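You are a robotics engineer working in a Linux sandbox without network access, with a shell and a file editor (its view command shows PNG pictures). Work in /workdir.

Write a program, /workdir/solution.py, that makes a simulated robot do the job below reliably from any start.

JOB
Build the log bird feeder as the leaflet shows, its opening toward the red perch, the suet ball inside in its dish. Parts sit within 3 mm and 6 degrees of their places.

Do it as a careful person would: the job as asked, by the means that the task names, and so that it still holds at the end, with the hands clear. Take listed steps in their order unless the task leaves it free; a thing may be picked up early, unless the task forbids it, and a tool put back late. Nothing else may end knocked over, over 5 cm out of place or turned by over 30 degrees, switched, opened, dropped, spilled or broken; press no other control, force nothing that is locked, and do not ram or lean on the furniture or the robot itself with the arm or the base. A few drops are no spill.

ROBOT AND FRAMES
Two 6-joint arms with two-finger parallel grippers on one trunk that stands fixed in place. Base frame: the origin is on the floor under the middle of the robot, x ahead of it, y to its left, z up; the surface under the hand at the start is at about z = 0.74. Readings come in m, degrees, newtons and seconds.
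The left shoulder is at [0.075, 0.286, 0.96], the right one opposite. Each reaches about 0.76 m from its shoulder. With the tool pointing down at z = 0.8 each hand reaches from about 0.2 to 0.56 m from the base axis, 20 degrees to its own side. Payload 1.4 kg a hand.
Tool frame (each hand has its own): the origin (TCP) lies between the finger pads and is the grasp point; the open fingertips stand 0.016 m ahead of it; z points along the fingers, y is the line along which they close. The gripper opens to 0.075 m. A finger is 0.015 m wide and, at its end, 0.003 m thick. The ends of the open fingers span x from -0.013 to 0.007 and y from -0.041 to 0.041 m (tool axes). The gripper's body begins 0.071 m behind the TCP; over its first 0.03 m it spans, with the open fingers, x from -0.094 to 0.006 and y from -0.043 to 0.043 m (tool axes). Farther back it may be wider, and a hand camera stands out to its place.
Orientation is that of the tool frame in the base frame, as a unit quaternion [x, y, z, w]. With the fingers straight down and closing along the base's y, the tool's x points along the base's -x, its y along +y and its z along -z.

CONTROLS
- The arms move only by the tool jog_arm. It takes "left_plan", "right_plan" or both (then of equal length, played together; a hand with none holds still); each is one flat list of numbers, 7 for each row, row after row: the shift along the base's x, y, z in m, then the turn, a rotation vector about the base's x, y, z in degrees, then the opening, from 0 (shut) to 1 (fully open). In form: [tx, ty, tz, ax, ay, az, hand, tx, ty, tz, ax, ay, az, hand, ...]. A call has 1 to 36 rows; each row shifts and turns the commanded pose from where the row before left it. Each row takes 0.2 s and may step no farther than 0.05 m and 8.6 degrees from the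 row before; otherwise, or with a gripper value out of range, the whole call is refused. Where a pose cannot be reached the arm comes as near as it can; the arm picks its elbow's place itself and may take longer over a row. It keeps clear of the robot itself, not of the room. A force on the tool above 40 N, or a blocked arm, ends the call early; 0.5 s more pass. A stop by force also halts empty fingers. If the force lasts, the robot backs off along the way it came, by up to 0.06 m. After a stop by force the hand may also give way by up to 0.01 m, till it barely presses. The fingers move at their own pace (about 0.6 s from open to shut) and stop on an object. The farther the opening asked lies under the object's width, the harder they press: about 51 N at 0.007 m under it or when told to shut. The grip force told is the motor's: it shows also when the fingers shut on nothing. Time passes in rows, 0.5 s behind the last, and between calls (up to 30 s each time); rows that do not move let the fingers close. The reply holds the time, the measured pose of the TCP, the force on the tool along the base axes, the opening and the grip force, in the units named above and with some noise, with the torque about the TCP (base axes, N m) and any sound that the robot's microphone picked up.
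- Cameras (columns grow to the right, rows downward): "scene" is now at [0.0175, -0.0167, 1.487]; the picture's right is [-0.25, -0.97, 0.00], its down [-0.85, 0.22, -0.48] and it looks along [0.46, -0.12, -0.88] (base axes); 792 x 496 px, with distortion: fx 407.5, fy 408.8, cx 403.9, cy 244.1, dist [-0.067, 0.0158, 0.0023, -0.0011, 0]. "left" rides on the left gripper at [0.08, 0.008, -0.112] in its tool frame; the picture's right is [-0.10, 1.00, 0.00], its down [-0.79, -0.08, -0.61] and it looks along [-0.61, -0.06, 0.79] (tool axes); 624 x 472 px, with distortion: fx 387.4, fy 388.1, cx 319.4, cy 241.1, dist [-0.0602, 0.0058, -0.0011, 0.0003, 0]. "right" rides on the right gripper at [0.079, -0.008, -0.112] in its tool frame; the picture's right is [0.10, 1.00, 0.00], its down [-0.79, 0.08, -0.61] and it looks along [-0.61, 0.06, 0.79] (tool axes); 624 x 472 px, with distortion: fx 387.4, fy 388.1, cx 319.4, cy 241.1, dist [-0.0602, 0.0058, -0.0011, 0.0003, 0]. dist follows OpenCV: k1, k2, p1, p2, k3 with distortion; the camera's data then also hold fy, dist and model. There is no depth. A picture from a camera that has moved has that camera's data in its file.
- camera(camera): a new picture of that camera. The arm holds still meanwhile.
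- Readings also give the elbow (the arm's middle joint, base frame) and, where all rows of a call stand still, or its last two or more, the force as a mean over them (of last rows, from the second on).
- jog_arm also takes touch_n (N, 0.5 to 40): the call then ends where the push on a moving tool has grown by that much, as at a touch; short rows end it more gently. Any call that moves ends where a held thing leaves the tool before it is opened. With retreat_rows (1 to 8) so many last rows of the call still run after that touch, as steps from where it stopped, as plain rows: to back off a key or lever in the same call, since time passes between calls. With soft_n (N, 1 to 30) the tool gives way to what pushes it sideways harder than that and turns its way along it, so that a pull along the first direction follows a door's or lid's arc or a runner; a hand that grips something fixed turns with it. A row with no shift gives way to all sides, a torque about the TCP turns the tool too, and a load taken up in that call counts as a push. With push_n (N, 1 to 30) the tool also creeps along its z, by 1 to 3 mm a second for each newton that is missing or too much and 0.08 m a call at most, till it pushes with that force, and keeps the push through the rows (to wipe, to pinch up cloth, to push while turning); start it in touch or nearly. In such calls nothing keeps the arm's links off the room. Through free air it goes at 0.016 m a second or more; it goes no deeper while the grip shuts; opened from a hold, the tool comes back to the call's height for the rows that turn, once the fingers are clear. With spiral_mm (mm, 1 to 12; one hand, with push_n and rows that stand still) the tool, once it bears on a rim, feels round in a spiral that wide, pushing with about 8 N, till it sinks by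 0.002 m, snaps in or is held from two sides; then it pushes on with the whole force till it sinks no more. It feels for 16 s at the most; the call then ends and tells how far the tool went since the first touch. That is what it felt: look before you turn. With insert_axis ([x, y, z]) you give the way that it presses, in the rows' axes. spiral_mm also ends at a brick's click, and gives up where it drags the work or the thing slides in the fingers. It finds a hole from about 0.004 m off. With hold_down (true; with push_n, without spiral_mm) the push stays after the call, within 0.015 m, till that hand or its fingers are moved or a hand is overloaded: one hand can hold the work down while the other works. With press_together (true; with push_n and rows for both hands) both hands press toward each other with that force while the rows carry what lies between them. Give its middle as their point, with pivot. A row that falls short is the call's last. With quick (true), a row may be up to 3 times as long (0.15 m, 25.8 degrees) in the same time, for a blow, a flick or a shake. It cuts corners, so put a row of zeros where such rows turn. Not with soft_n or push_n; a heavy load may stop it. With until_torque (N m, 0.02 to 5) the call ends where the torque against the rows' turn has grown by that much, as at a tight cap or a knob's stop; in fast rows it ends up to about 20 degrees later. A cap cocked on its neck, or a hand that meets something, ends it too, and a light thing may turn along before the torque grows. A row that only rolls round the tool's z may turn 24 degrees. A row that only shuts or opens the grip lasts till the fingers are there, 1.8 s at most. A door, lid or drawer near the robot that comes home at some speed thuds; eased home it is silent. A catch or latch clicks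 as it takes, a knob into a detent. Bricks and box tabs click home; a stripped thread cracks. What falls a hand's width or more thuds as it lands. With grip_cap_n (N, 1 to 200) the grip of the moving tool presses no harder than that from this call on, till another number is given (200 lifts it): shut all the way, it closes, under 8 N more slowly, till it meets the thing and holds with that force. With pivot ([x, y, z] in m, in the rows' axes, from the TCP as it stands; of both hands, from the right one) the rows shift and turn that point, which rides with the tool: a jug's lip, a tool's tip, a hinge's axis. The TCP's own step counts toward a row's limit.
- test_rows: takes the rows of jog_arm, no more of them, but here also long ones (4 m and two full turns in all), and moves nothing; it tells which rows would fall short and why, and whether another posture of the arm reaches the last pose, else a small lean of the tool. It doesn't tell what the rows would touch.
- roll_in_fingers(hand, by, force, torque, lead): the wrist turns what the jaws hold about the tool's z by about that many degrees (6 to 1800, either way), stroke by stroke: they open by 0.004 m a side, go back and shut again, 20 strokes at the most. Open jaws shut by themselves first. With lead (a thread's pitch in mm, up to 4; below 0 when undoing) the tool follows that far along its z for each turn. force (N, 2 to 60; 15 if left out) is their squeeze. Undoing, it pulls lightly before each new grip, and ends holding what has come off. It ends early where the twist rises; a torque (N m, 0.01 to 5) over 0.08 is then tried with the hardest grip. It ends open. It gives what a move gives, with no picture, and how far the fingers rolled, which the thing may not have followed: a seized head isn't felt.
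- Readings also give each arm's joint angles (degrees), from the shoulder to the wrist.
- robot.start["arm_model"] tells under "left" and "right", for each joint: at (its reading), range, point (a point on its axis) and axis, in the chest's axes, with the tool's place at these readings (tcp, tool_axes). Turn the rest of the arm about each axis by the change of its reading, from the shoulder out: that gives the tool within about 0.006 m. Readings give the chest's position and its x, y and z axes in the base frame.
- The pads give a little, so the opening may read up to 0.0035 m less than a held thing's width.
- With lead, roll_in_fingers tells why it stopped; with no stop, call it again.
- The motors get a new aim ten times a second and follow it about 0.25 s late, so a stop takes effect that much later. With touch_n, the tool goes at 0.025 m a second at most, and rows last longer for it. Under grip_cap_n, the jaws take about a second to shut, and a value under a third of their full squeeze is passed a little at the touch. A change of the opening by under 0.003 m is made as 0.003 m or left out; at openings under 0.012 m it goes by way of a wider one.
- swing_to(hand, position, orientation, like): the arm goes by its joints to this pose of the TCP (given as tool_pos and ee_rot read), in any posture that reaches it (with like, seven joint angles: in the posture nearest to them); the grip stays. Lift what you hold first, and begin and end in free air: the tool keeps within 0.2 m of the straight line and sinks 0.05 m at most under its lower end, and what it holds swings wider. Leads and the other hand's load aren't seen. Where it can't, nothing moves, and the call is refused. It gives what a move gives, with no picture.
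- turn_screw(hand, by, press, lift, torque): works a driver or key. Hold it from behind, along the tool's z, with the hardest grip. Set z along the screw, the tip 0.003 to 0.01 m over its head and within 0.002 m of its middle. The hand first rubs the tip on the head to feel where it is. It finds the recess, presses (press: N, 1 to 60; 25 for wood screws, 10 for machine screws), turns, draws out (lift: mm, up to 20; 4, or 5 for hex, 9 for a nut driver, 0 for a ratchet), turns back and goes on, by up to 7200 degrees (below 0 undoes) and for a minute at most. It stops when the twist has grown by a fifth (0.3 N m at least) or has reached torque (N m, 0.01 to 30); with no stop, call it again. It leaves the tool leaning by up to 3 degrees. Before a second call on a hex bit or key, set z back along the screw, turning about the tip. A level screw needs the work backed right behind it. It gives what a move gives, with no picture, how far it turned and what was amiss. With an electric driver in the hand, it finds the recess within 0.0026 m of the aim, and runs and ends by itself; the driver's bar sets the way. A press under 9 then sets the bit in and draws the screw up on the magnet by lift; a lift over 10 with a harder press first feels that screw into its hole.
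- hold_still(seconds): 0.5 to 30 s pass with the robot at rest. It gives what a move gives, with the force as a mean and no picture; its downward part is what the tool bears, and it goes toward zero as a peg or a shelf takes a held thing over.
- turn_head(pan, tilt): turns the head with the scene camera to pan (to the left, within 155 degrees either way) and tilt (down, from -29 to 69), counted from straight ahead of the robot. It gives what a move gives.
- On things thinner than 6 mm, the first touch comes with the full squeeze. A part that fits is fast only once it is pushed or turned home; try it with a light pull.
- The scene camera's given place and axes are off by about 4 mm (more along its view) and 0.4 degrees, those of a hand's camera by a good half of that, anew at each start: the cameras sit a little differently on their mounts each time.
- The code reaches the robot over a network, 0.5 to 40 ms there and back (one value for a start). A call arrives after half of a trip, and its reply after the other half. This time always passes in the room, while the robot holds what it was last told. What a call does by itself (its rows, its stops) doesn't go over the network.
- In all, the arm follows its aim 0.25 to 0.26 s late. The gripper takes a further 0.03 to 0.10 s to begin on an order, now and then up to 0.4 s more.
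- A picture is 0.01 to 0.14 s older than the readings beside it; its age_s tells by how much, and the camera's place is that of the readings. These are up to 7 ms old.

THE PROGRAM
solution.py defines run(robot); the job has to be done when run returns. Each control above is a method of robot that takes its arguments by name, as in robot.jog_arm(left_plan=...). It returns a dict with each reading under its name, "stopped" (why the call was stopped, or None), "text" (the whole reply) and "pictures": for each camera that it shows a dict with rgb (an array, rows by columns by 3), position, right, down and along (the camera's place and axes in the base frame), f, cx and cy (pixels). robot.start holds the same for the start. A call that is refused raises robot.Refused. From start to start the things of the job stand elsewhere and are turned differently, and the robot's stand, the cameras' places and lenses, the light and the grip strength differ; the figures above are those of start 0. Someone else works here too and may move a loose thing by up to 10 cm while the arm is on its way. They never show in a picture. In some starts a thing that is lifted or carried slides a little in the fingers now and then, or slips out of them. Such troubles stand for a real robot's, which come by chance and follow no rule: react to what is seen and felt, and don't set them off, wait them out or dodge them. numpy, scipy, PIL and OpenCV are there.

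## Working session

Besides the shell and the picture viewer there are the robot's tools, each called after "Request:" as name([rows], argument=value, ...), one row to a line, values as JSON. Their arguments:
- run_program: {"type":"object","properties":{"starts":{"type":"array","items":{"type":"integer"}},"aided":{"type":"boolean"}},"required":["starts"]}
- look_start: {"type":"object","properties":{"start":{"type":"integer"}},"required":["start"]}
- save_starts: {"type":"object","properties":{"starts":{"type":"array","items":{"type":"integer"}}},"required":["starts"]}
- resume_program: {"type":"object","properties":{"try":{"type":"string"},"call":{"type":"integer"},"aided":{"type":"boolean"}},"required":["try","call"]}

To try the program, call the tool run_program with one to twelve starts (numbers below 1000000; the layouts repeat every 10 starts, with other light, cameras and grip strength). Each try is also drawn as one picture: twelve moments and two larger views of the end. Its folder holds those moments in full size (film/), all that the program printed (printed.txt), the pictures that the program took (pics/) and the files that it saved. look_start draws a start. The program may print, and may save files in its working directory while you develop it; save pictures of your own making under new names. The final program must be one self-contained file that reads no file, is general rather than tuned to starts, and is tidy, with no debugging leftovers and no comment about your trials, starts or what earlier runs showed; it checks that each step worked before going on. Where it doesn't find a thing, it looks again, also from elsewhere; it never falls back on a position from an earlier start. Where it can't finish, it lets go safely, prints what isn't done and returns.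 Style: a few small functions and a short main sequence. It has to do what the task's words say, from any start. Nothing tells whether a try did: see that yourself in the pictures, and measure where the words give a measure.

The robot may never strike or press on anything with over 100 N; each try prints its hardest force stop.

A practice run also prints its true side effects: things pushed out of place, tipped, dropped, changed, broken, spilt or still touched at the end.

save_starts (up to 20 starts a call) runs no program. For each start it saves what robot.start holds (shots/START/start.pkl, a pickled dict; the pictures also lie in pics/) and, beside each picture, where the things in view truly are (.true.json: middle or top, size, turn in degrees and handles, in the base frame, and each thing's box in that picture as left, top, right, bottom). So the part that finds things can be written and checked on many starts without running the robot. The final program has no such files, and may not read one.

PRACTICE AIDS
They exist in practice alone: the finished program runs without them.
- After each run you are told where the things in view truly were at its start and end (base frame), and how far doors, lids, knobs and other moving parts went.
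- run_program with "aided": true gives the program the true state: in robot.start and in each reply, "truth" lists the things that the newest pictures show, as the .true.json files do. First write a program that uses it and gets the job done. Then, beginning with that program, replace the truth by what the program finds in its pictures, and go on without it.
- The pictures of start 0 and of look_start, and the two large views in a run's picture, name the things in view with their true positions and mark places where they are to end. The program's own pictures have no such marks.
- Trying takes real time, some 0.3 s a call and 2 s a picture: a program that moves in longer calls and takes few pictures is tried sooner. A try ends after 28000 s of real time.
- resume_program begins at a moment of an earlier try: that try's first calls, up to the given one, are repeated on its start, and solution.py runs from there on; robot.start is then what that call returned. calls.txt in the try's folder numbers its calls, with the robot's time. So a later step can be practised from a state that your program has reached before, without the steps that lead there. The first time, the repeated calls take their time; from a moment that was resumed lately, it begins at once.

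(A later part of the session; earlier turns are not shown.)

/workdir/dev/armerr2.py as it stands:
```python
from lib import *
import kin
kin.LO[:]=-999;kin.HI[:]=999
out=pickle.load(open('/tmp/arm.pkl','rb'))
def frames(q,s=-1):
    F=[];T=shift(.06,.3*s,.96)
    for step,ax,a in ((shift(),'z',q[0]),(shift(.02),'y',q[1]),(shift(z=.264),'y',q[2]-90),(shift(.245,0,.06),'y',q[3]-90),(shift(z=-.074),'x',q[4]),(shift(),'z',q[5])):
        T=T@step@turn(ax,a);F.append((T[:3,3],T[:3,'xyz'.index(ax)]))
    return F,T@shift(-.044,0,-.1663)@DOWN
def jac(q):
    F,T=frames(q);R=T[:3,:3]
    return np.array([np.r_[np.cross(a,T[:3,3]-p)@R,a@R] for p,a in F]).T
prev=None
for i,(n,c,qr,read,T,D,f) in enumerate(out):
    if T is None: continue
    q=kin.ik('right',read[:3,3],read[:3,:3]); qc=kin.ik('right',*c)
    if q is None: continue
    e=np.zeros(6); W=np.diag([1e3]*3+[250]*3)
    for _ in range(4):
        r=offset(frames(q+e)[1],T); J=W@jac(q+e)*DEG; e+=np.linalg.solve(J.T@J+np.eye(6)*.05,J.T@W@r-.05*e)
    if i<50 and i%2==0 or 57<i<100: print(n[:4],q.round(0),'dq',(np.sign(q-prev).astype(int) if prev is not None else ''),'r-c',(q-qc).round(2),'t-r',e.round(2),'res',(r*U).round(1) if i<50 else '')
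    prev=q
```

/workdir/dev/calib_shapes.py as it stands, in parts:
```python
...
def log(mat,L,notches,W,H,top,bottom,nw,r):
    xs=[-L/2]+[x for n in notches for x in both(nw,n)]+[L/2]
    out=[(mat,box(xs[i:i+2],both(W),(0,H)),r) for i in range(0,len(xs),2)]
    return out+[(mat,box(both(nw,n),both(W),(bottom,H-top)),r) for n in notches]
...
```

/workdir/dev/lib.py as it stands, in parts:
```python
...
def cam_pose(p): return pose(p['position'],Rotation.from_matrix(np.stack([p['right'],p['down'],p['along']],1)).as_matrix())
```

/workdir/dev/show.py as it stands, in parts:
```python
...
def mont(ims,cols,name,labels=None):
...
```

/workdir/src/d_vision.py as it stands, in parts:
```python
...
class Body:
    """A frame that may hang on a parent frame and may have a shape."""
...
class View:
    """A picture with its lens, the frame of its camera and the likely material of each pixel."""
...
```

```bash
cd /workdir; cat src/d_vision.py src/e_kinematics.py dev/lib.py dev/show.py
```

```text
# ---------------------------------------------------------------- fitting shapes to pictures

class Body:
    """A frame that may hang on a parent frame and may have a shape."""

    def __init__(self, local, shape=None, parent=None):
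        self.local, self.shape, self.parent = local, shape, parent

    @property
    def world(self):
        return self.parent.world @ self.local if self.parent else self.local

    def chain(self):
        return [self] + (self.parent.chain() if self.parent else [])

    def attach(self, parent):
        self.local, self.parent = inverse(parent.world) @ self.world if parent else self.world, parent


class View:
    """A picture with its lens, the frame of its camera and the likely material of each pixel."""

    def __init__(self, picture, camera):
        self.camera = camera
        self.focal = np.array([picture["f"], picture.get("fy", picture["f"])])
        self.centre = np.array([picture["cx"], picture["cy"]])
        self.dist = np.array(picture.get("dist", np.zeros(5)), float)
        self.rgb = cv2.GaussianBlur(np.asarray(picture["rgb"], np.float32), (0, 0), 0.6)
        self.size = np.array(self.rgb.shape[1::-1])
        self.chances = material_chances(self.rgb)

    def pixels(self, seen):
        """Pixels of points that are given in the camera's axes."""
        depth = np.maximum(seen[..., 2], 0.01)
        x, y = np.clip(seen[..., 0] / depth, -1.8, 1.8), np.clip(seen[..., 1] / depth, -1.8, 1.8)
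        k1, k2, p1, p2, k3 = self.dist
        r2 = x * x + y * y
        gain = 1 + r2 * (k1 + r2 * (k2 + r2 * k3))
        return np.stack([x * gain + 2 * p1 * x * y + p2 * (r2 + 2 * x * x),
                         y * gain + 2 * p2 * x * y + p1 * (r2 + 2 * y * y)], -1) * self.focal + self.centre

    def project(self, points):
        return self.pixels(apply(inverse(self.camera.world), points))

    def rays(self, pixels):
        flat = cv2.undistortPoints(((pixels - self.centre) / self.focal)[:, None], np.eye(3), self.dist)[:, 0]
        return unit(np.c_[flat, np.ones(len(flat))]) @ self.camera.world[:3, :3].T

    def holds(self, pixels, margin=3):
        return ((pixels > margin) & (pixels < self.size - 1 - margin)).all(-1)

    def chance(self, pixels, material):
        u, v = (np.clip(pixels[..., i] + 0.5, 0, self.size[i] - 1).astype(int) for i in (0, 1))
        return self.chances[v, u, material]

    def cast(self, rays, bodies):
        """Distance, material and index of the body (-1: the table) that each ray meets first."""
        eye = self.camera.world[:3, 3]
        distance = (TABLE_Z - eye[2]) / np.minimum(rays[:, 2], -1e-3)
        material, owner = np.full(len(rays), CLOTH), np.full(len(rays), -1)
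        for i, body in enumerate(bodies):
            T = body.world
            d, m = body.shape.cast((eye - T[:3, 3]) @ T[:3, :3], rays @ T[:3, :3])
            hit = d < distance
            distance[hit], material[hit], owner[hit] = d[hit], m[hit], i
        return distance, material, owner


class Outline:
    """The edge points of some bodies that a view should show, with the material on either side."""

    def __init__(self, view, bodies, screens=()):
        self.view, self.bodies = view, bodies
        eye = view.camera.world[:3, 3]
        rows = np.vstack([self.facing(view, body, i) for i, body in enumerate(bodies)])
        self.keep(rows)
        points, along = self.placed()
        rays, far = unit(points - eye), length(points - eye)
        out = unit(np.cross(along, rays)) / view.focal[0]
        probes = np.vstack([rays - 0.3 * out, rays - 2 * out, rays + 2 * out])
        distance, material, _ = (a.reshape(3, -1) for a in view.cast(probes, [*bodies, *screens]))
        clear = (distance > far - 2 * MM - 6 * far / view.focal[0]).all(0) & (material[1] == self.inner)
        clear &= self.rim | (material[2] == self.inner)
        self.keep(rows[clear])
        self.outer = material[2][clear]

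    @staticmethod
    def facing(view, body, index):
        s, T = body.shape, body.world
        rays = unit(s.points - apply(inverse(T), view.camera.world[:3, 3]))
        front_a, front_b = (rays * s.face_a).sum(1) < 0, (rays * s.face_b).sum(1) < 0
        bend, rim = (s.face_a * s.face_b).sum(1), front_a != front_b
        corner, out = s.face_a + s.face_b, unit(np.cross(s.along, rays))
        sign = np.where((out * corner).sum(1) < 0, -1, 1)[:, None]
        rounded = np.where(rim[:, None], out * sign, unit(corner)) - corner / (1 + bend[:, None])
        use = (rim | (front_a & (bend < 0.7))) & view.holds(view.project(apply(T, s.points)))
        return np.c_[s.points + s.radius[:, None] * rounded, s.along * sign * np.linalg.det(T), s.spacing, s.material, rim,
                     np.full(len(rim), index)][use]

    def keep(self, rows):
        self.points, self.along, self.spacing = rows[:, :3], rows[:, 3:6], rows[:, 6]
        self.inner, self.rim, self.owner = rows[:, 7].astype(int), rows[:, 8] > 0, rows[:, 9].astype(int)

    def placed(self):
        T = np.array([b.world for b in self.bodies])[self.owner]
        return (np.einsum("nij,nj->ni", T[:, :3, :3], self.points) + T[:, :3, 3],
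                np.einsum("nij,nj->ni", T[:, :3, :3], self.along))

    def search(self, reach):
        """Looks across each edge point, up to reach pixels, for the picture's edge."""
        view, (points, along) = self.view, self.placed()
        at = view.project(points)
        run = view.project(points + along * self.spacing[:, None]) - at
        tangent = unit(run)
        self.normal = np.c_[tangent[:, 1], -tangent[:, 0]]
        steps = np.arange(-reach - 3, reach + 4)
        line = at[:, None] + steps[:, None] * self.normal[:, None]
        if not len(at):
            self.found, self.weight, self.extent = at, np.zeros(0), np.zeros(0)
            return
        colour = sum(cv2.remap(view.rgb, (line + k * tangent[:, None]).astype(np.float32), None, cv2.INTER_LINEAR,
                               borderMode=cv2.BORDER_REPLICATE) for k in (-1, 0, 1)) / 3
        slope = length(colour[:, 2:] - colour[:, :-2])
        before, here, after = slope[:, 1:-3], slope[:, 2:-2], slope[:, 3:-1]
        own = view.chance(line, self.inner[:, None])
        inside, outside = np.maximum(own[:, :-6], own[:, 1:-5]), np.minimum(own[:, 6:], own[:, 5:-1])
        border = (self.inner != self.outer)[:, None]
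        fitting = (0.1 + inside) * (0.1 + np.where(border, 1 - outside, outside)) / 1.21
        quality = here ** 2 / (here ** 2 + 14 ** 2) * fitting * (here >= before) * (here > after)
        rows = np.arange(len(at))
        best = (quality * here ** 0.5 * np.exp(-(steps[3:-3] / (reach + 1)) ** 2)).argmax(1)
        a, b, c = before[rows, best], here[rows, best], after[rows, best]
        fine = np.clip((c - a) / (2 * (2 * b - a - c) + 1e-6), -0.5, 0.5)
        self.found = at + (best - reach + fine)[:, None] * self.normal
        self.extent = np.minimum(length(run) / 6, 1) * np.where(border[:, 0], 1, np.where(self.rim, 0.4, 0.2))
        self.weight = quality[rows, best] * self.extent

    def misses(self):
        return ((self.found - self.view.project(self.placed()[0])) * self.normal).sum(1)

    def jacobian(self, free):
        """How each edge point moves across its edge, in pixels, with the steps of the free bodies."""
        view, points = self.view, self.placed()[0]
        at = view.project(points)
        pull = np.stack([((view.project(points + e) - at) * self.normal).sum(1) for e in np.eye(3) * 1e-5], 1) / 1e-5
        blocks = []
        for body in free:
            T = body.world
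            sign = np.array([int(body in b.chain()) for b in self.bodies])[self.owner] - (body in view.camera.chain())
            local = pull @ T[:3, :3] * sign[:, None]
            blocks += [local, np.cross((points - T[:3, 3]) @ T[:3, :3], local)]
        return np.hstack(blocks)

    def support(self, bodies):
        """The share of these bodies' edges that the picture bears out, and how much edge there is."""
        mine = np.isin(self.owner, [i for i, b in enumerate(self.bodies) if b in bodies])
        amount = self.extent[mine].sum()
        return (self.weight * (np.abs(self.misses()) < 1.3))[mine].sum() / (amount + 1e-6), amount


def fit(views, bodies, priors, reaches=(6, 3, 2), screens=()):
    """Moves the frames in priors {body: (local pose, covariance)} until the bodies' edges match the views."""
    free = list(priors)
    stiffness = block_diag(*[np.linalg.inv(priors[b][1]) for b in free])
    for reach in reaches:
        outlines = [Outline(view, bodies, screens) for view in views]
        for scale in (reach / 2, reach / 3):
            for outline in outlines:
                outline.search(reach)
            J = np.vstack([o.jacobian(free) for o in outlines])
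            miss = np.concatenate([o.misses() for o in outlines])
            trust = np.concatenate([o.weight for o in outlines]) / 0.7 ** 2
            strain = np.concatenate([offset(priors[b][0], b.local) for b in free])
            step = np.zeros(len(strain))
            for _ in range(5):
                weighted = J.T * (trust / (1 + ((miss - J @ step) / scale) ** 2))
                information = weighted @ J + stiffness
                step = np.linalg.solve(information, weighted @ miss - stiffness @ strain)
            for body, part in zip(free, step.reshape(-1, 6)):
                body.local = body.local @ nudge(part)
    doubt = np.linalg.inv(information)
    return outlines, {b: doubt[6 * i:6 * i + 6, 6 * i:6 * i + 6] for i, b in enumerate(free)}


def align_roughly(view, bodies, mover, covariance, screens=()):
    """Searches widely for the step of one frame that lays the bodies' surfaces on pixels of their materials."""
    dice = np.random.default_rng(0)
    grid = np.mgrid[-60:view.size[0] + 60:7, -60:view.size[1]:7].reshape(2, -1).T.astype(float)
    rays = view.rays(grid)
    distance, material, owner = view.cast(rays, bodies)
    layout = material.reshape(len(np.unique(grid[:, 0])), -1).astype(np.uint8)
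    close = cv2.morphologyEx(layout, cv2.MORPH_GRADIENT, np.ones((7, 7))).ravel() > 0
    hidden = view.cast(rays, screens)[0] < distance
    use = dice.permutation(np.flatnonzero(close & (distance < 1)))[:500]
    if len(use) < 20:
        return
    depth = np.where(owner < 0, 9, distance).reshape(layout.shape).astype(np.float32)
    depth = np.where(owner < 0, cv2.erode(depth, np.ones((9, 9))).ravel(), distance)
    points = view.camera.world[:3, 3] + rays[use] * depth[use, None]
    T, sign = mover.world, -1 if mover in view.camera.chain() else 1
    at = view.project(points)
    flow = np.array([view.project(apply(T @ nudge(sign * e) @ inverse(T), points)) - at for e in np.eye(6) * 1e-4])
    hidden = cv2.dilate(hidden.reshape(layout.shape).astype(np.uint8), np.ones((2, 2))) > 0
    root = np.linalg.cholesky(covariance)
    best, cloud = np.zeros((1, 6)), np.eye(6) * 1.3 ** 2
    for count in (2500, 900, 600, 500, 400, 400):
        tries = np.vstack([best, best[dice.integers(len(best), size=count)]
                           + dice.multivariate_normal(np.zeros(6), cloud, count)])
        pixels = (at + np.tensordot(tries @ root.T, flow, 1) / 1e-4).astype(np.float32)
        u, v = (np.clip((pixels[..., i] + 63.5) / 7, 0, layout.shape[i] - 1).astype(int) for i in (0, 1))
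        gain = np.where(view.holds(pixels) & ~hidden[u, v], np.log(0.1 + view.chance(pixels, material[use])), -0.6)
        best = tries[np.argsort((tries ** 2).sum(1) * 1.5 - gain.sum(1))[:25]]
        cloud = np.cov(best.T) * 0.5 + np.eye(6) * 1e-4
    mover.local = mover.local @ nudge(root @ best[0])
# ---------------------------------------------------------------- kinematics (joint angles in radians, in batches)

UPPER_ARM, FOREARM, ELBOW_BEND = 0.264, math.hypot(0.245, 0.06), math.atan2(0.06, 0.245)
WRIST_LINK, WRIST_TO_TCP = 0.074, np.array([0.044, 0, 0.1663])
JOINT_LOW = np.array([-120, -60, 24, -85, -85, -115]) * DEG
JOINT_HIGH = np.array([120, 114, 160, 85, 85, 115]) * DEG
LINKS = [(shift(), 2), (shift(0.02), 1), (shift(z=UPPER_ARM) @ turn("y", -90), 1),
         (shift(0.245, 0, 0.06) @ turn("y", -90), 1), (shift(z=-WRIST_LINK), 0), (shift(), 2)]


def joint_frames(q):
    """The frames of the six joints and of the tool, seen from the shoulder."""
    T, frames = np.eye(4), []
    for (link, axis), angle in zip(LINKS, np.moveaxis(np.asarray(q), -1, 0)):
        i, j = (axis + 1) % 3, (axis + 2) % 3
        R = np.tile(np.eye(4), (*np.shape(angle), 1, 1))
        R[..., i, i] = R[..., j, j] = np.cos(angle)
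        R[..., j, i], R[..., i, j] = np.sin(angle), -np.sin(angle)
        T = T @ link @ R
        frames.append(T)
    return frames + [T @ DOWN @ pose(WRIST_TO_TCP)]


def forward(q):
    return joint_frames(q)[-1]


def backward(T):
    """Joint angles for tool poses seen from the shoulder; not a number where they are out of reach."""
    x, y, z = np.moveaxis(T[..., :3, 3] - T[..., :3, :3] @ WRIST_TO_TCP, -1, 0)
    swing = np.arctan2(y, x)
    c, s = np.cos(swing)[..., None], np.sin(swing)[..., None]
    M = T[..., :3, :3] @ DOWN[:3, :3]
    ahead, aside = c * M[..., 0, :] + s * M[..., 1, :], c * M[..., 1, :] - s * M[..., 0, :]
    pitch = np.arctan2(ahead[..., 2], M[..., 2, 2])
    out, up = np.hypot(x, y) - 0.02 + WRIST_LINK * np.sin(pitch), z + WRIST_LINK * np.cos(pitch)
    cosine = (out ** 2 + up ** 2 - UPPER_ARM ** 2 - FOREARM ** 2) / (2 * UPPER_ARM * FOREARM)
    bend = np.arccos(np.where(np.abs(cosine) < 1, cosine, np.nan))
    lift = np.arctan2(out, up) - np.arctan2(FOREARM * np.sin(bend), UPPER_ARM + FOREARM * cosine)
    return np.stack([swing, lift, bend + ELBOW_BEND, pitch + math.pi - lift - bend - ELBOW_BEND,
                     np.arcsin(np.clip(-aside[..., 2], -1, 1)), np.arctan2(aside[..., 0], aside[..., 1])], -1)


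def jacobian(q):
    """The tool's step, in its own axes, for each joint's turn."""
    *frames, tool = joint_frames(q)
    axes = np.array([F[:3, axis] for F, (_, axis) in zip(frames, LINKS)])
    levers = np.array([tool[:3, 3] - F[:3, 3] for F in frames])
    return np.c_[np.cross(axes, levers) @ tool[:3, :3], axes @ tool[:3, :3]].T


def weight_levers(q):
    """The lever (m) that the hand's weight has about each joint."""
    *frames, tool = joint_frames(q)
    middle = tool[..., :3, :] @ [-0.035, 0, -0.1, 1]
    return np.stack([np.cross(middle - F[..., :3, 3], F[..., :3, axis])[..., 2]
                     for F, (_, axis) in zip(frames, LINKS)], -1)
import sys,pickle,time,json,glob; sys.path.insert(0,'/workdir/dev')
for f in sorted(glob.glob('/workdir/src/*.py')): exec(compile(open(f).read(),f,'exec'))
from show import *
np.set_printoptions(precision=2,suppress=True,linewidth=190)
U=np.array([1e3,1e3,1e3,1/DEG,1/DEG,1/DEG])
KIND={'pale cross log':'cross','long log':'long','corner stub':'stub','pale gable':'gable','dark ridge beam':'ridge','shingle roof panel':'roof','red bell turret':'turret','green feed dish':'dish','suet ball':'ball'}
def true_parts(s):
    T={}
    for c in ('scene','left','right'):
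        for t in json.load(open(f'/workdir/shots/{s%10}/pics/000_{c}.true.json'))['things']: T[tuple(t['centre'])]=(KIND[t['name']],on_table(*t['centre'][:2],t['yaw']))
    return list(T.values())
def draw(o,s=2):
    v=o.view; im=cv2.resize((255*(v.rgb/255)**.7).astype(np.uint8),None,fx=s,fy=s,interpolation=cv2.INTER_CUBIC)
    at=v.project(o.placed()[0])
    for p,r in zip(at,o.rim): cv2.circle(im,tuple(np.round(((p+.5)*s-.5)*8).astype(int)),8 if s>1.2 else 3,(0,255,255) if r else (0,0,255),-1,cv2.LINE_AA,3)
    return im
def cam_pose(p): return pose(p['position'],Rotation.from_matrix(np.stack([p['right'],p['down'],p['along']],1)).as_matrix())
import pickle,numpy as np,cv2
def pic(r): return list(r['pictures'].values())[0]
def mont(ims,cols,name,labels=None):
    ims=[np.ascontiguousarray(i) for i in ims]
    h=max(i.shape[0] for i in ims);w=max(i.shape[1] for i in ims)
    out=np.zeros((h*((len(ims)+cols-1)//cols),w*cols,3),np.uint8)
    for k,i in enumerate(ims):
        if labels is not None: i=i.copy();cv2.putText(i,str(labels[k]),(4,16),0,.55,(255,255,0),1,cv2.LINE_AA)
        out[k//cols*h:k//cols*h+i.shape[0],k%cols*w:k%cols*w+i.shape[1]]=i
    cv2.imwrite(f'/workdir/view/{name}.png',out[...,::-1])
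```

View /workdir/start0/pics/000_scene.png

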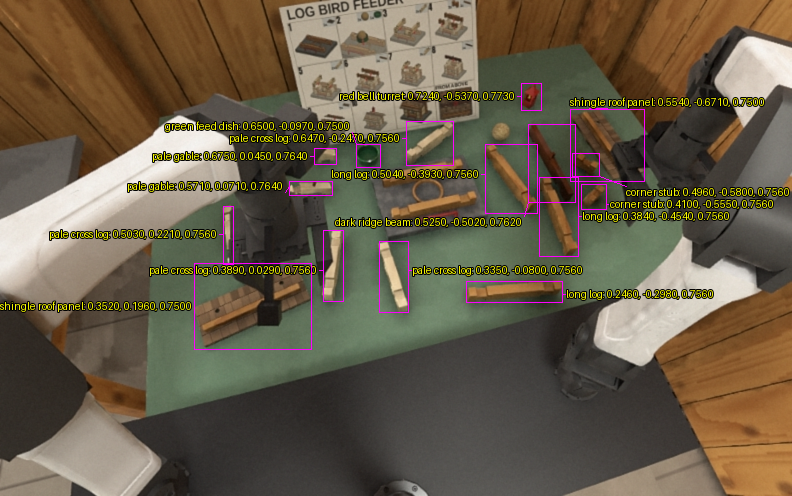

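```bash
cd /workdir; ls view | head -80; cat dev/armerr3.py; cat dev/fing.py; cat dev/reach.py; ls runs/008_start2; cat shots/0/pics/000_scene.true.json | head -c 1500
```

```text
a.png
l0.png
l1.png
l2.png
m0.png
m1.png
exec(open('armerr2.py').read().split('prev=None')[0])
rows=[];prev=None
def torque(q):
    F,T=frames(q); P=[p for p,a in F]
    masses=[(1,1.2,(P[1]+P[2])/2),(2,.9,(P[2]+P[3])/2),(3,.4,(P[3]+P[4])/2),(4,.35,apply(T,[-.044,0,-.15])),(5,.6,apply(T,[-.035,0,-.09]))]
    return np.array([sum(np.cross(c-p,[0,0,-9.8*m])@a for k,m,c in masses if k>=j) for j,(p,a) in enumerate(F)])
for i,(n,c,qr,read,T,D,f) in enumerate(out[:50]):
    q=kin.ik('right',read[:3,3],read[:3,:3]); qc=kin.ik('right',*c); J=jac(q); R=read[:3,:3]; F,_=frames(q); tq=torque(q)
    f={}
    for j in range(6): f[f'off{j}']=J[:,j]*DEG; f[f'gain{j}']=J[:,j]*DEG*(q[j]-[0,30,90,50,0,0][j])/100
    for j in range(1,6): f[f'sag{j}']=J[:,j]*DEG*tq[j]; 
    for j in (3,4,5): f[f'play{j}']=J[:,j]*DEG*np.tanh(tq[j]/[.1,.1,.02][j-3])
    for j in (0,3,4,5): f[f'dir{j}']=J[:,j]*DEG*(0 if prev is None else np.sign(q[j]-prev[j]))
    for j in range(3): e=np.eye(3)[j]; f[f'base{j}']=np.r_[e@R*MM,0,0,0]; f[f'tool{j}']=np.r_[e*MM,0,0,0]
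    for j in range(2): e=np.eye(3)[j]; f[f'tilt{j}']=np.r_[np.cross(e,read[:3,3]-F[0][0])@R,e@R]*DEG; f[f'trot{j}']=np.r_[0,0,0,e*DEG]
    for j in (1,2): f[f'link{j}']=np.r_[unit(F[j+1][0]-F[j][0])@R*MM,0,0,0]
    rows.append((f,offset(read,T))); prev=q
W=np.array([1e3]*3+[2/DEG]*3)
for groups in ('off','off sag','off sag base','off sag gain','off sag tilt','off sag tilt base','off sag tilt base play','off sag tilt base play dir','off sag tilt base play dir tool trot','off sag tilt base play dir tool trot link gain'):
    ks=[k for k in rows[0][0] if k[:-1] in groups.split()]
    A=np.vstack([np.array([f[k] for k in ks]).T*W[:,None] for f,y in rows]); y=np.concatenate([y*W for f,y in rows])
    x=np.linalg.solve(A.T@A+np.eye(len(ks))*.02,A.T@y); r=(y-A@x).reshape(-1,6)/W*U
    print(groups,'rms',r.std(0)); 
    if 'play' in groups: print('   ',' '.join(f'{k}={v:.2f}' for k,v in zip(ks,x)))
exec(open('/workdir/dev/calib_shapes.py').read().split("if __name__")[0])
items=[];pri={}
for s in range(20):
    d=pickle.load(open(f'/workdir/shots/{s}/start.pkl','rb'))
    for h in SIDE:
        v=hand_view(d['pictures'][h],h); v.chances=v.chances.astype(np.float16); v.chances[...,METAL]+=v.chances[...,SLATE]
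        pr={v.camera:(MOUNT[h],spread([1.5,1.5,3],.25))}
        fit([v],v.fingers,pr,(20,10,5),[v.palm]); items.append((v,v.fingers,[v.palm])); pri.update(pr)
L7=pickle.load(open('/workdir/runs/007_start2/log.pkl','rb'))
for i,r in enumerate(L7[:8]):
    h=('left','right')[i%2]; v0=items[4+i%2][0]; v=hand_view(pic(r),h,r['name']*.075); v.camera=v0.camera
    for b in v.fingers+[v.palm]: b.parent=v0.hand
    v.chances[...,METAL]+=v.chances[...,SLATE]; items.append((v,v.fingers,[v.palm]))
for r in (8,6,5,4,3,3,2):
    outs,res,txt=calibrate(items,pri,[k for k in P if k[0]=='f'],r); 
print(res,txt)
X=np.array([offset(MOUNT[v.h],v.camera.local)*U for v,_,_ in items]); print(X[::2].mean(0),X[1::2].mean(0),X.std(0)); print(X[4:6])
pickle.dump((P,[v.camera.local for v,_,_ in items]),open('/workdir/dev/fing.pkl','wb'))
mont([draw(o,1.5)[200:] for o in outs[:2]],2,'a')
from lib import *
def ok(h,T):
    q=backward(shift(-.06,-.3*SIDE[h],-.96)@T); return q,((q>JOINT_LOW)&(q<JOINT_HIGH)).all(-1)
q=np.array([.3,.5,1.3,.8,.2,-.4]); print(backward(forward(q)),weight_levers(q))
for bx,by in ((.506,0),(.51,-.15),(.51,-.2),(.51,-.26),(.47,-.2),(.43,-.2)):
    base=on_table(bx,by,-90)
    roof=base@shift(0,.03575,.105+.0351)@turn('z',180)@turn('x',ROOF_PITCH)
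    for h in SIDE:
        res=[]
        for flat in range(0,60,2):
            T=roof@shift(z=.008)@turn('x',-flat)@shift(0,-.015)
            P=list(itertools.product(np.arange(-.08,.081,.02),(0,180),range(-40,51,5)))
            G=np.array([shift(x,-.013,.014)@turn('z',a)@turn('y',-p)@DOWN@shift(z=-.01) for x,a,p in P])
            q,o=ok(h,T@G)
            if o.any(): res.append((flat,int(o.sum()),np.round(P[np.where(o,q[:,2],0).argmax()],2).tolist()))
        print(bx,by,h,res[:1],res[2:3],res[5:6])
calls.txt
film
film.png
log.pkl
out.txt
pics
printed.txt
solution.py
{"time_s": 0.0, "things": [{"name": "pale cross log", "centre": [0.647, -0.247, 0.756], "size": [0.14, 0.018, 0.032], "yaw": -61.0, "tilt": 0, "foot_top_z": [0.74, 0.772], "box": [406, 121, 453, 165]}, {"name": "pale cross log", "centre": [0.335, -0.08, 0.756], "size": [0.14, 0.018, 0.032], "yaw": 2.0, "tilt": 0, "foot_top_z": [0.74, 0.772], "box": [379, 241, 408, 312]}, {"name": "pale cross log", "centre": [0.389, 0.029, 0.756], "size": [0.14, 0.018, 0.032], "yaw": -17.0, "tilt": 0, "foot_top_z": [0.74, 0.772], "box": [323, 230, 343, 301]}, {"name": "pale cross log", "centre": [0.503, 0.221, 0.756], "size": [0.14, 0.018, 0.032], "yaw": 2.0, "tilt": 0, "foot_top_z": [0.74, 0.772], "box": [223, 206, 233, 264]}, {"name": "long log", "centre": [0.504, -0.393, 0.756], "size": [0.18, 0.018, 0.032], "yaw": 11.0, "tilt": 0, "foot_top_z": [0.74, 0.772], "box": [485, 144, 537, 213]}, {"name": "long log", "centre": [0.246, -0.298, 0.756], "size": [0.18, 0.018, 0.032], "yaw": -100.0, "tilt": 0, "foot_top_z": [0.74, 0.772], "box": [466, 281, 562, 302]}, {"name": "long log", "centre": [0.384, -0.454, 0.756], "size": [0.18, 0.018, 0.032], "yaw": -6.0, "tilt": 0, "foot_top_z": [0.74, 0.772], "box": [539, 177, 578, 256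]}, {"name": "corner stub", "centre": [0.496, -0.58, 0.756], "size": [0.05, 0.018, 0.032], "yaw": 37.0, "tilt": 0, "foot_top_z": [0.74, 0.772], "box": [572, 153, 599, 176]}, {"name": "corner stub", "centre": [0.41, -0.555, 0.756], "size": [0.05, 0.018, 0.032], "yaw": 118.0, "ti
```

```bash
cd /workdir/dev; cat > /tmp/a.py <<'E'
from lib import *
names={}
for run in ('005','006','008'):
    L=pickle.load(open(f'/workdir/runs/{run}_start2/log.pkl','rb'))
    for r in L:
        t=r.get('truth')
        if t:
            tt=t if isinstance(t,list) else t
            s=json.dumps(tt)
            for x in (tt if isinstance(tt,list) else [y for v in tt.values() if isinstance(v,list) for y in v]):
                if isinstance(x,dict): names[x.get('name')]=x
    print(run,len(L),list(L[-1].keys()))
    print(L[-1].get('text'))
    del L
for k,v in names.items(): print(v)
d=pickle.load(open('/workdir/shots/0/start.pkl','rb')); print(d.keys()); print(d['arm_model']['right'])
E
PYTHONPATH=. python /tmp/a.py; cat armerr2.py | head -40; sed -n 1,40p calib_shapes.py
```

```text
from lib import *
import kin
kin.LO[:]=-999;kin.HI[:]=999
out=pickle.load(open('/tmp/arm.pkl','rb'))
def frames(q,s=-1):
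    F=[];T=shift(.06,.3*s,.96)
    for step,ax,a in ((shift(),'z',q[0]),(shift(.02),'y',q[1]),(shift(z=.264),'y',q[2]-90),(shift(.245,0,.06),'y',q[3]-90),(shift(z=-.074),'x',q[4]),(shift(),'z',q[5])):
        T=T@step@turn(ax,a);F.append((T[:3,3],T[:3,'xyz'.index(ax)]))
    return F,T@shift(-.044,0,-.1663)@DOWN
def jac(q):
    F,T=frames(q);R=T[:3,:3]
    return np.array([np.r_[np.cross(a,T[:3,3]-p)@R,a@R] for p,a in F]).T
prev=None
for i,(n,c,qr,read,T,D,f) in enumerate(out):
    if T is None: continue
    q=kin.ik('right',read[:3,3],read[:3,:3]); qc=kin.ik('right',*c)
    if q is None: continue
    e=np.zeros(6); W=np.diag([1e3]*3+[250]*3)
    for _ in range(4):
        r=offset(frames(q+e)[1],T); J=W@jac(q+e)*DEG; e+=np.linalg.solve(J.T@J+np.eye(6)*.05,J.T@W@r-.05*e)
    if i<50 and i%2==0 or 57<i<100: print(n[:4],q.round(0),'dq',(np.sign(q-prev).astype(int) if prev is not None else ''),'r-c',(q-qc).round(2),'t-r',e.round(2),'res',(r*U).round(1) if i<50 else '')
    prev=q
import sys,pickle,time; sys.path.insert(0,'/workdir/dev')
for f in ('a_geometry','b_shapes','c_colour','d_vision'): exec(open(f'/workdir/src/{f}.py').read())
from show import *
np.set_printoptions(precision=2,suppress=True,linewidth=170)
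P=dict(fx=6.,ftip=-2.5,fx1=-28.,fx2=-56.,fi0=0.,fi=2.5,fo0=2.6,fo1=6.,fo2=16.,fo2b=21.,fo3=24.,fo3b=24.,fz1=-13.,fz2=-48.,ball=19.,
 r=1.,nw=21.,nd=8.,cx=45.,lx=65.,H=32.,W=18.,
 g_end=17.,g_top=49.,g_slot=17.,g_floor=38.,peg_x=37.,peg_r=3.5,peg_l=11.,
 rh=32.,rw=14.,rn=5.,rnw=21.,rp=8.,rtop=44.,
 rt=5.,bw=14.,bl=190.,by=-12.,btop=20.,hy=15.,hr=5.,hx=65.,RW=85.,RL=210.,
 tb=24.,th=22.,te=44.,tr=28.,
 dr=27.,di=24.,dh=20.,
 BL=220.,BW=170.,BH=20.,sill=24.,ri=29.,ro=33.,rgh=6.,py=70.,ph=22.,pl=40.,pr=3.)
def log(mat,L,notches,W,H,top,bottom,nw,r):
    xs=[-L/2]+[x for n in notches for x in both(nw,n)]+[L/2]
    out=[(mat,box(xs[i:i+2],both(W),(0,H)),r) for i in range(0,len(xs),2)]
    return out+[(mat,box(both(nw,n),both(W),(bottom,H-top)),r) for n in notches]
def make(kind,P):
    p=type('p',(),P)
    if kind=='cross': return log(PALE,140,(-p.cx,p.cx),p.W,p.H,p.nd,p.nd,p.nw,p.r)
    if kind=='long': return log(OAK,180,(-p.lx,p.lx),p.W,p.H,p.nd,p.nd,p.nw,p.r)
    if kind=='stub': return log(OAK,50,(0,),p.W,p.H,p.nd,p.nd,p.nw,p.r)
    if kind=='ridge': return log(DARK,210,(-65,65),p.rw,p.rh,0,p.rn,p.rnw,p.r)+[(DARK,box(both(p.rp),both(p.rp),(p.rh,p.rtop)),1)]
    if kind=='gable':
        k=(p.g_top-p.g_end)/(70-8.5); top=lambda x:p.g_end+k*(70-x)
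        xs=[p.g_slot/2,*both(p.nw,45),70]
        half=[(PALE,[(x,y,z) for x in xs[i:i+2] for y in both(p.W) for z in ((p.nd if i==1 else 0),top(x))],p.r) for i in range(3)]
        half+=moved([(DARK,circle(p.peg_r,0,sides=12)+circle(p.peg_r,p.peg_l-1.5,sides=12)+circle(p.peg_r-1.2,p.peg_l,sides=12),0)],shift(p.peg_x,0,top(p.peg_x))@turn('y',math.atan(k)/DEG))
        return half+moved(half,turn('z',180))+[(PALE,box(both(p.g_slot),both(p.W),(0,p.g_floor)),p.r)]
    if kind=='roof':
        return [(SHINGLE,box(both(p.RL),both(p.RW),(0,p.rt)),.3),(OAK,box(both(p.bl),both(p.bw,p.by),(p.rt,p.btop)),p.r)]+[(METAL,circle(p.hr,p.rt-1,x,p.hy)+circle(p.hr,p.rt+.05,x,p.hy),0) for x in (-p.hx,p.hx)]
    if kind=='turret':
        return [(RED,box(both(p.tb),both(p.tb),(0,p.th)),0),(RED,box(both(p.tr),both(p.tr),(p.te,p.te+1))+box(both(12),both(12),(p.te+7,)),0),(RED,box(both(12),both(12),(p.te+7,))+[(0,0,66)],0)]+[(RED,box(both(4,x),both(4,y),(p.th,p.te)),0) for x in both(p.tb-4) for y in both(p.tb-4)]
    if kind=='dish': return tube(GREEN,p.di,p.dr,(0,p.dh))+[(GREEN,circle(p.di+1,0)+circle(p.di+1,3),0)]
    if kind=='ball': return [(PALE,[c for a in np.arange(-84,90,14)*DEG for c in circle(p.ball*math.cos(a),p.ball*(1+math.sin(a)),sides=24)],0)]
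    if kind in('finger','fingerb'):
        k='b' if kind=='fingerb' else ''
        cuts=[box((x,p.fx),(p.fi0+(p.fi-p.fi0)*(16-z)/79,o),(z,)) for z,x,o in ((16,p.ftip,p.fo0),(p.fz1,p.fx1,p.fo1),(p.fz2,p.fx2,P['fo2'+k]),(-63,-72,P['fo3'+k]))]
        return [(METAL,a+b,0) for a,b in zip(cuts,cuts[1:])]
    if kind=='palm': return [(METAL,box((-90,8),(-70,70),(-110,-60)),0)]
    if kind=='base':Traceback (most recent call last):
  File "/tmp/a.py", line 1, in <module>
    from lib import *
  File "/workdir/dev/lib.py", line 2, in <module>
    for f in sorted(glob.glob('/workdir/src/*.py')): exec(compile(open(f).read(),f,'exec'))
                                                     ~~~~^^^^^^^^^^^^^^^^^^^^^^^^^^^^^^^^^^
  File "/workdir/src/a_geometry.py", line 4, in <module>
    import cv2
ModuleNotFoundError: No module named 'cv2'
```

```bash
cd /workdir/dev; echo $PYTHONPATH; cp /tmp/a.py t.py; python t.py
```

```text
005 12 ['stopped', 'text', 'taken', 'truth', 'pictures']
taken
006 35 ['stopped', 'text', 'taken', 'truth', 'pictures', 'name']
taken
008 141 ['stopped', 'text', 'clock', 'left_tool_pos', 'left_ee_rot', 'left_wrist_force', 'left_mean force', 'left_moment', 'left_opening', 'left_finger_force', 'left_joint angles', 'left_elbow', 'right_tool_pos', 'right_ee_rot', 'right_wrist_force', 'right_mean force', 'right_moment', 'right_opening', 'right_finger_force', 'right_joint angles', 'right_elbow', 'chest position', 'chest axes', 'head pan, tilt', 'truth', 'pictures', 'name', 'cmd']
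clock: 295.0
left_tool_pos: [0.2488, 0.4507, 0.9501]
left_ee_rot: [-0.34, 0.941, 0.001, -0.003]
left_wrist_force: [0.9, 0.2, 0.3]
left_mean force: [0.78, 0.8, 0.26]
left_moment: [0.01, 0.0, 0.01]
left_opening: 0.075
left_finger_force: 0.1
left_joint angles: [-38.6, 3.6, 0.0, 107.7, 68.9, 90.2, 1.1]
left_elbow: [0.0892, 0.323, 1.2231]
right_tool_pos: [0.4875, -0.064, 0.8597]
right_ee_rot: [-0.003, 0.986, 0.001, 0.169]
right_wrist_force: [3.0, 2.0, 0.7]
right_mean force: [3.14, 2.06, 0.59]
right_moment: [0.03, 0.06, 0.01]
right_opening: 0.075
right_finger_force: 0.1
right_joint angles: [29.6, 44.9, 0.0, 69.3, 48.8, 99.3, 27.9]
right_elbow: [0.2391, -0.1979, 1.1469]
chest position: [-0.0001, 0.0001, 0.96]
chest axes: [[1.0, 0.0, 0.0], [0.0, 1.0, 0.0], [0.0, 0.0, 1.0]]
head pan, tilt: [-6.7, 57.0]
{'name': 'pale cross log', 'centre': [0.267, 0.232, 0.756], 'size': [0.14, 0.018, 0.032], 'yaw': 133.0, 'tilt': 0, 'foot_top_z': [0.74, 0.772]}
{'name': 'long log', 'centre': [0.466, -0.54, 0.756], 'size': [0.18, 0.018, 0.032], 'yaw': -171.0, 'tilt': 0, 'foot_top_z': [0.74, 0.772]}
{'name': 'corner stub', 'centre': [0.263, -0.1, 0.756], 'size': [0.05, 0.018, 0.032], 'yaw': 90.0, 'tilt': 0, 'foot_top_z': [0.74, 0.772]}
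{'name': 'pale gable', 'centre': [0.501, 0.307, 0.764], 'size': [0.14, 0.018, 0.049], 'yaw': 124.0, 'tilt': 0, 'foot_top_z': [0.74, 0.789]}
{'name': 'dark ridge beam', 'centre': [0.543, -0.247, 0.762], 'size': [0.21, 0.014, 0.044], 'yaw': 6.0, 'tilt': 0, 'foot_top_z': [0.74, 0.784]}
{'name': 'shingle roof panel', 'centre': [0.464, -0.428, 0.75], 'size': [0.21, 0.085, 0.02], 'yaw': -173.0, 'tilt': 0, 'foot_top_z': [0.74, 0.76]}
{'name': 'red bell turret', 'centre': [0.708, -0.268, 0.773], 'size': [0.028, 0.028, 0.066], 'yaw': -37.0, 'tilt': 0, 'foot_top_z': [0.74, 0.806]}
{'name': 'green feed dish', 'centre': [0.622, 0.167, 0.75], 'size': [0.054, 0.054, 0.02], 'yaw': 100.0, 'tilt': 0, 'foot_top_z': [0.74, 0.76]}
dict_keys(['stopped', 'text', 'clock', 'left_tool_pos', 'left_ee_rot', 'left_wrist_force', 'left_moment', 'left_opening', 'left_finger_force', 'left_joint angles', 'left_elbow', 'right_tool_pos', 'right_ee_rot', 'right_wrist_force', 'right_moment', 'right_opening', 'right_finger_force', 'right_joint angles', 'right_elbow', 'chest position', 'chest axes', 'head pan, tilt', 'pictures', 'arm_model'])
{'at': [-40.6, 4.39, 0.0, 103.08, 72.95, 90.47, -40.07], 'range': [[-148.0, 173.0], [-88.0, 118.0], [0.0, 0.0], [2.0, 175.0], [-88.0, 88.0], [2.0, 178.0], [-118.0, 118.0]], 'point': [[0.06, -0.3, -0.0409], [0.0752, -0.313, 0.0], [0.0752, -0.313, 0.0], [0.0905, -0.3261, 0.2632], [0.2817, -0.4899, 0.2469], [0.3112, -0.5153, 0.1726], [0.2809, -0.4897, 0.1376]], 'axis': [[0.0, 0.0, 1.0], [0.6507, 0.7593, 0.0], [0.0, 0.0, 0.0], [0.6507, 0.7593, 0.0], [0.6507, 0.7593, 0.0], [-0.7593, 0.6507, 0.0073], [-0.0109, -0.0014, -0.9999]], 'slides': [False, False, False, False, False, False, False], 'tcp': [0.2354, -0.4894, 0.0071], 'tool_axes': [[-0.9999, 0.0091, 0.0109], [0.0091, 1.0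, -0.0015], [-0.0109, -0.0014, -0.9999]]}
```

```bash
cd /workdir/dev; cat > t.py <<'E'
from lib import *
PAL=np.array([(60,120,70),(255,240,170),(230,140,40),(100,50,20),(170,140,160),(255,0,0),(0,255,0),(90,110,200),(0,0,0),(255,255,255),(0,255,255)],np.uint8)
ims=[]
for s in (7,9):
    d=pickle.load(open(f'/workdir/shots/{s}/start.pkl','rb')); p=d['pictures']['scene']; v=View(p,Body(cam_pose(p)))
    ims+=[p['rgb'],PAL[v.chances.argmax(2)]]
mont(ims,2,'a')
E
python t.py
```

```text
(no output)
```

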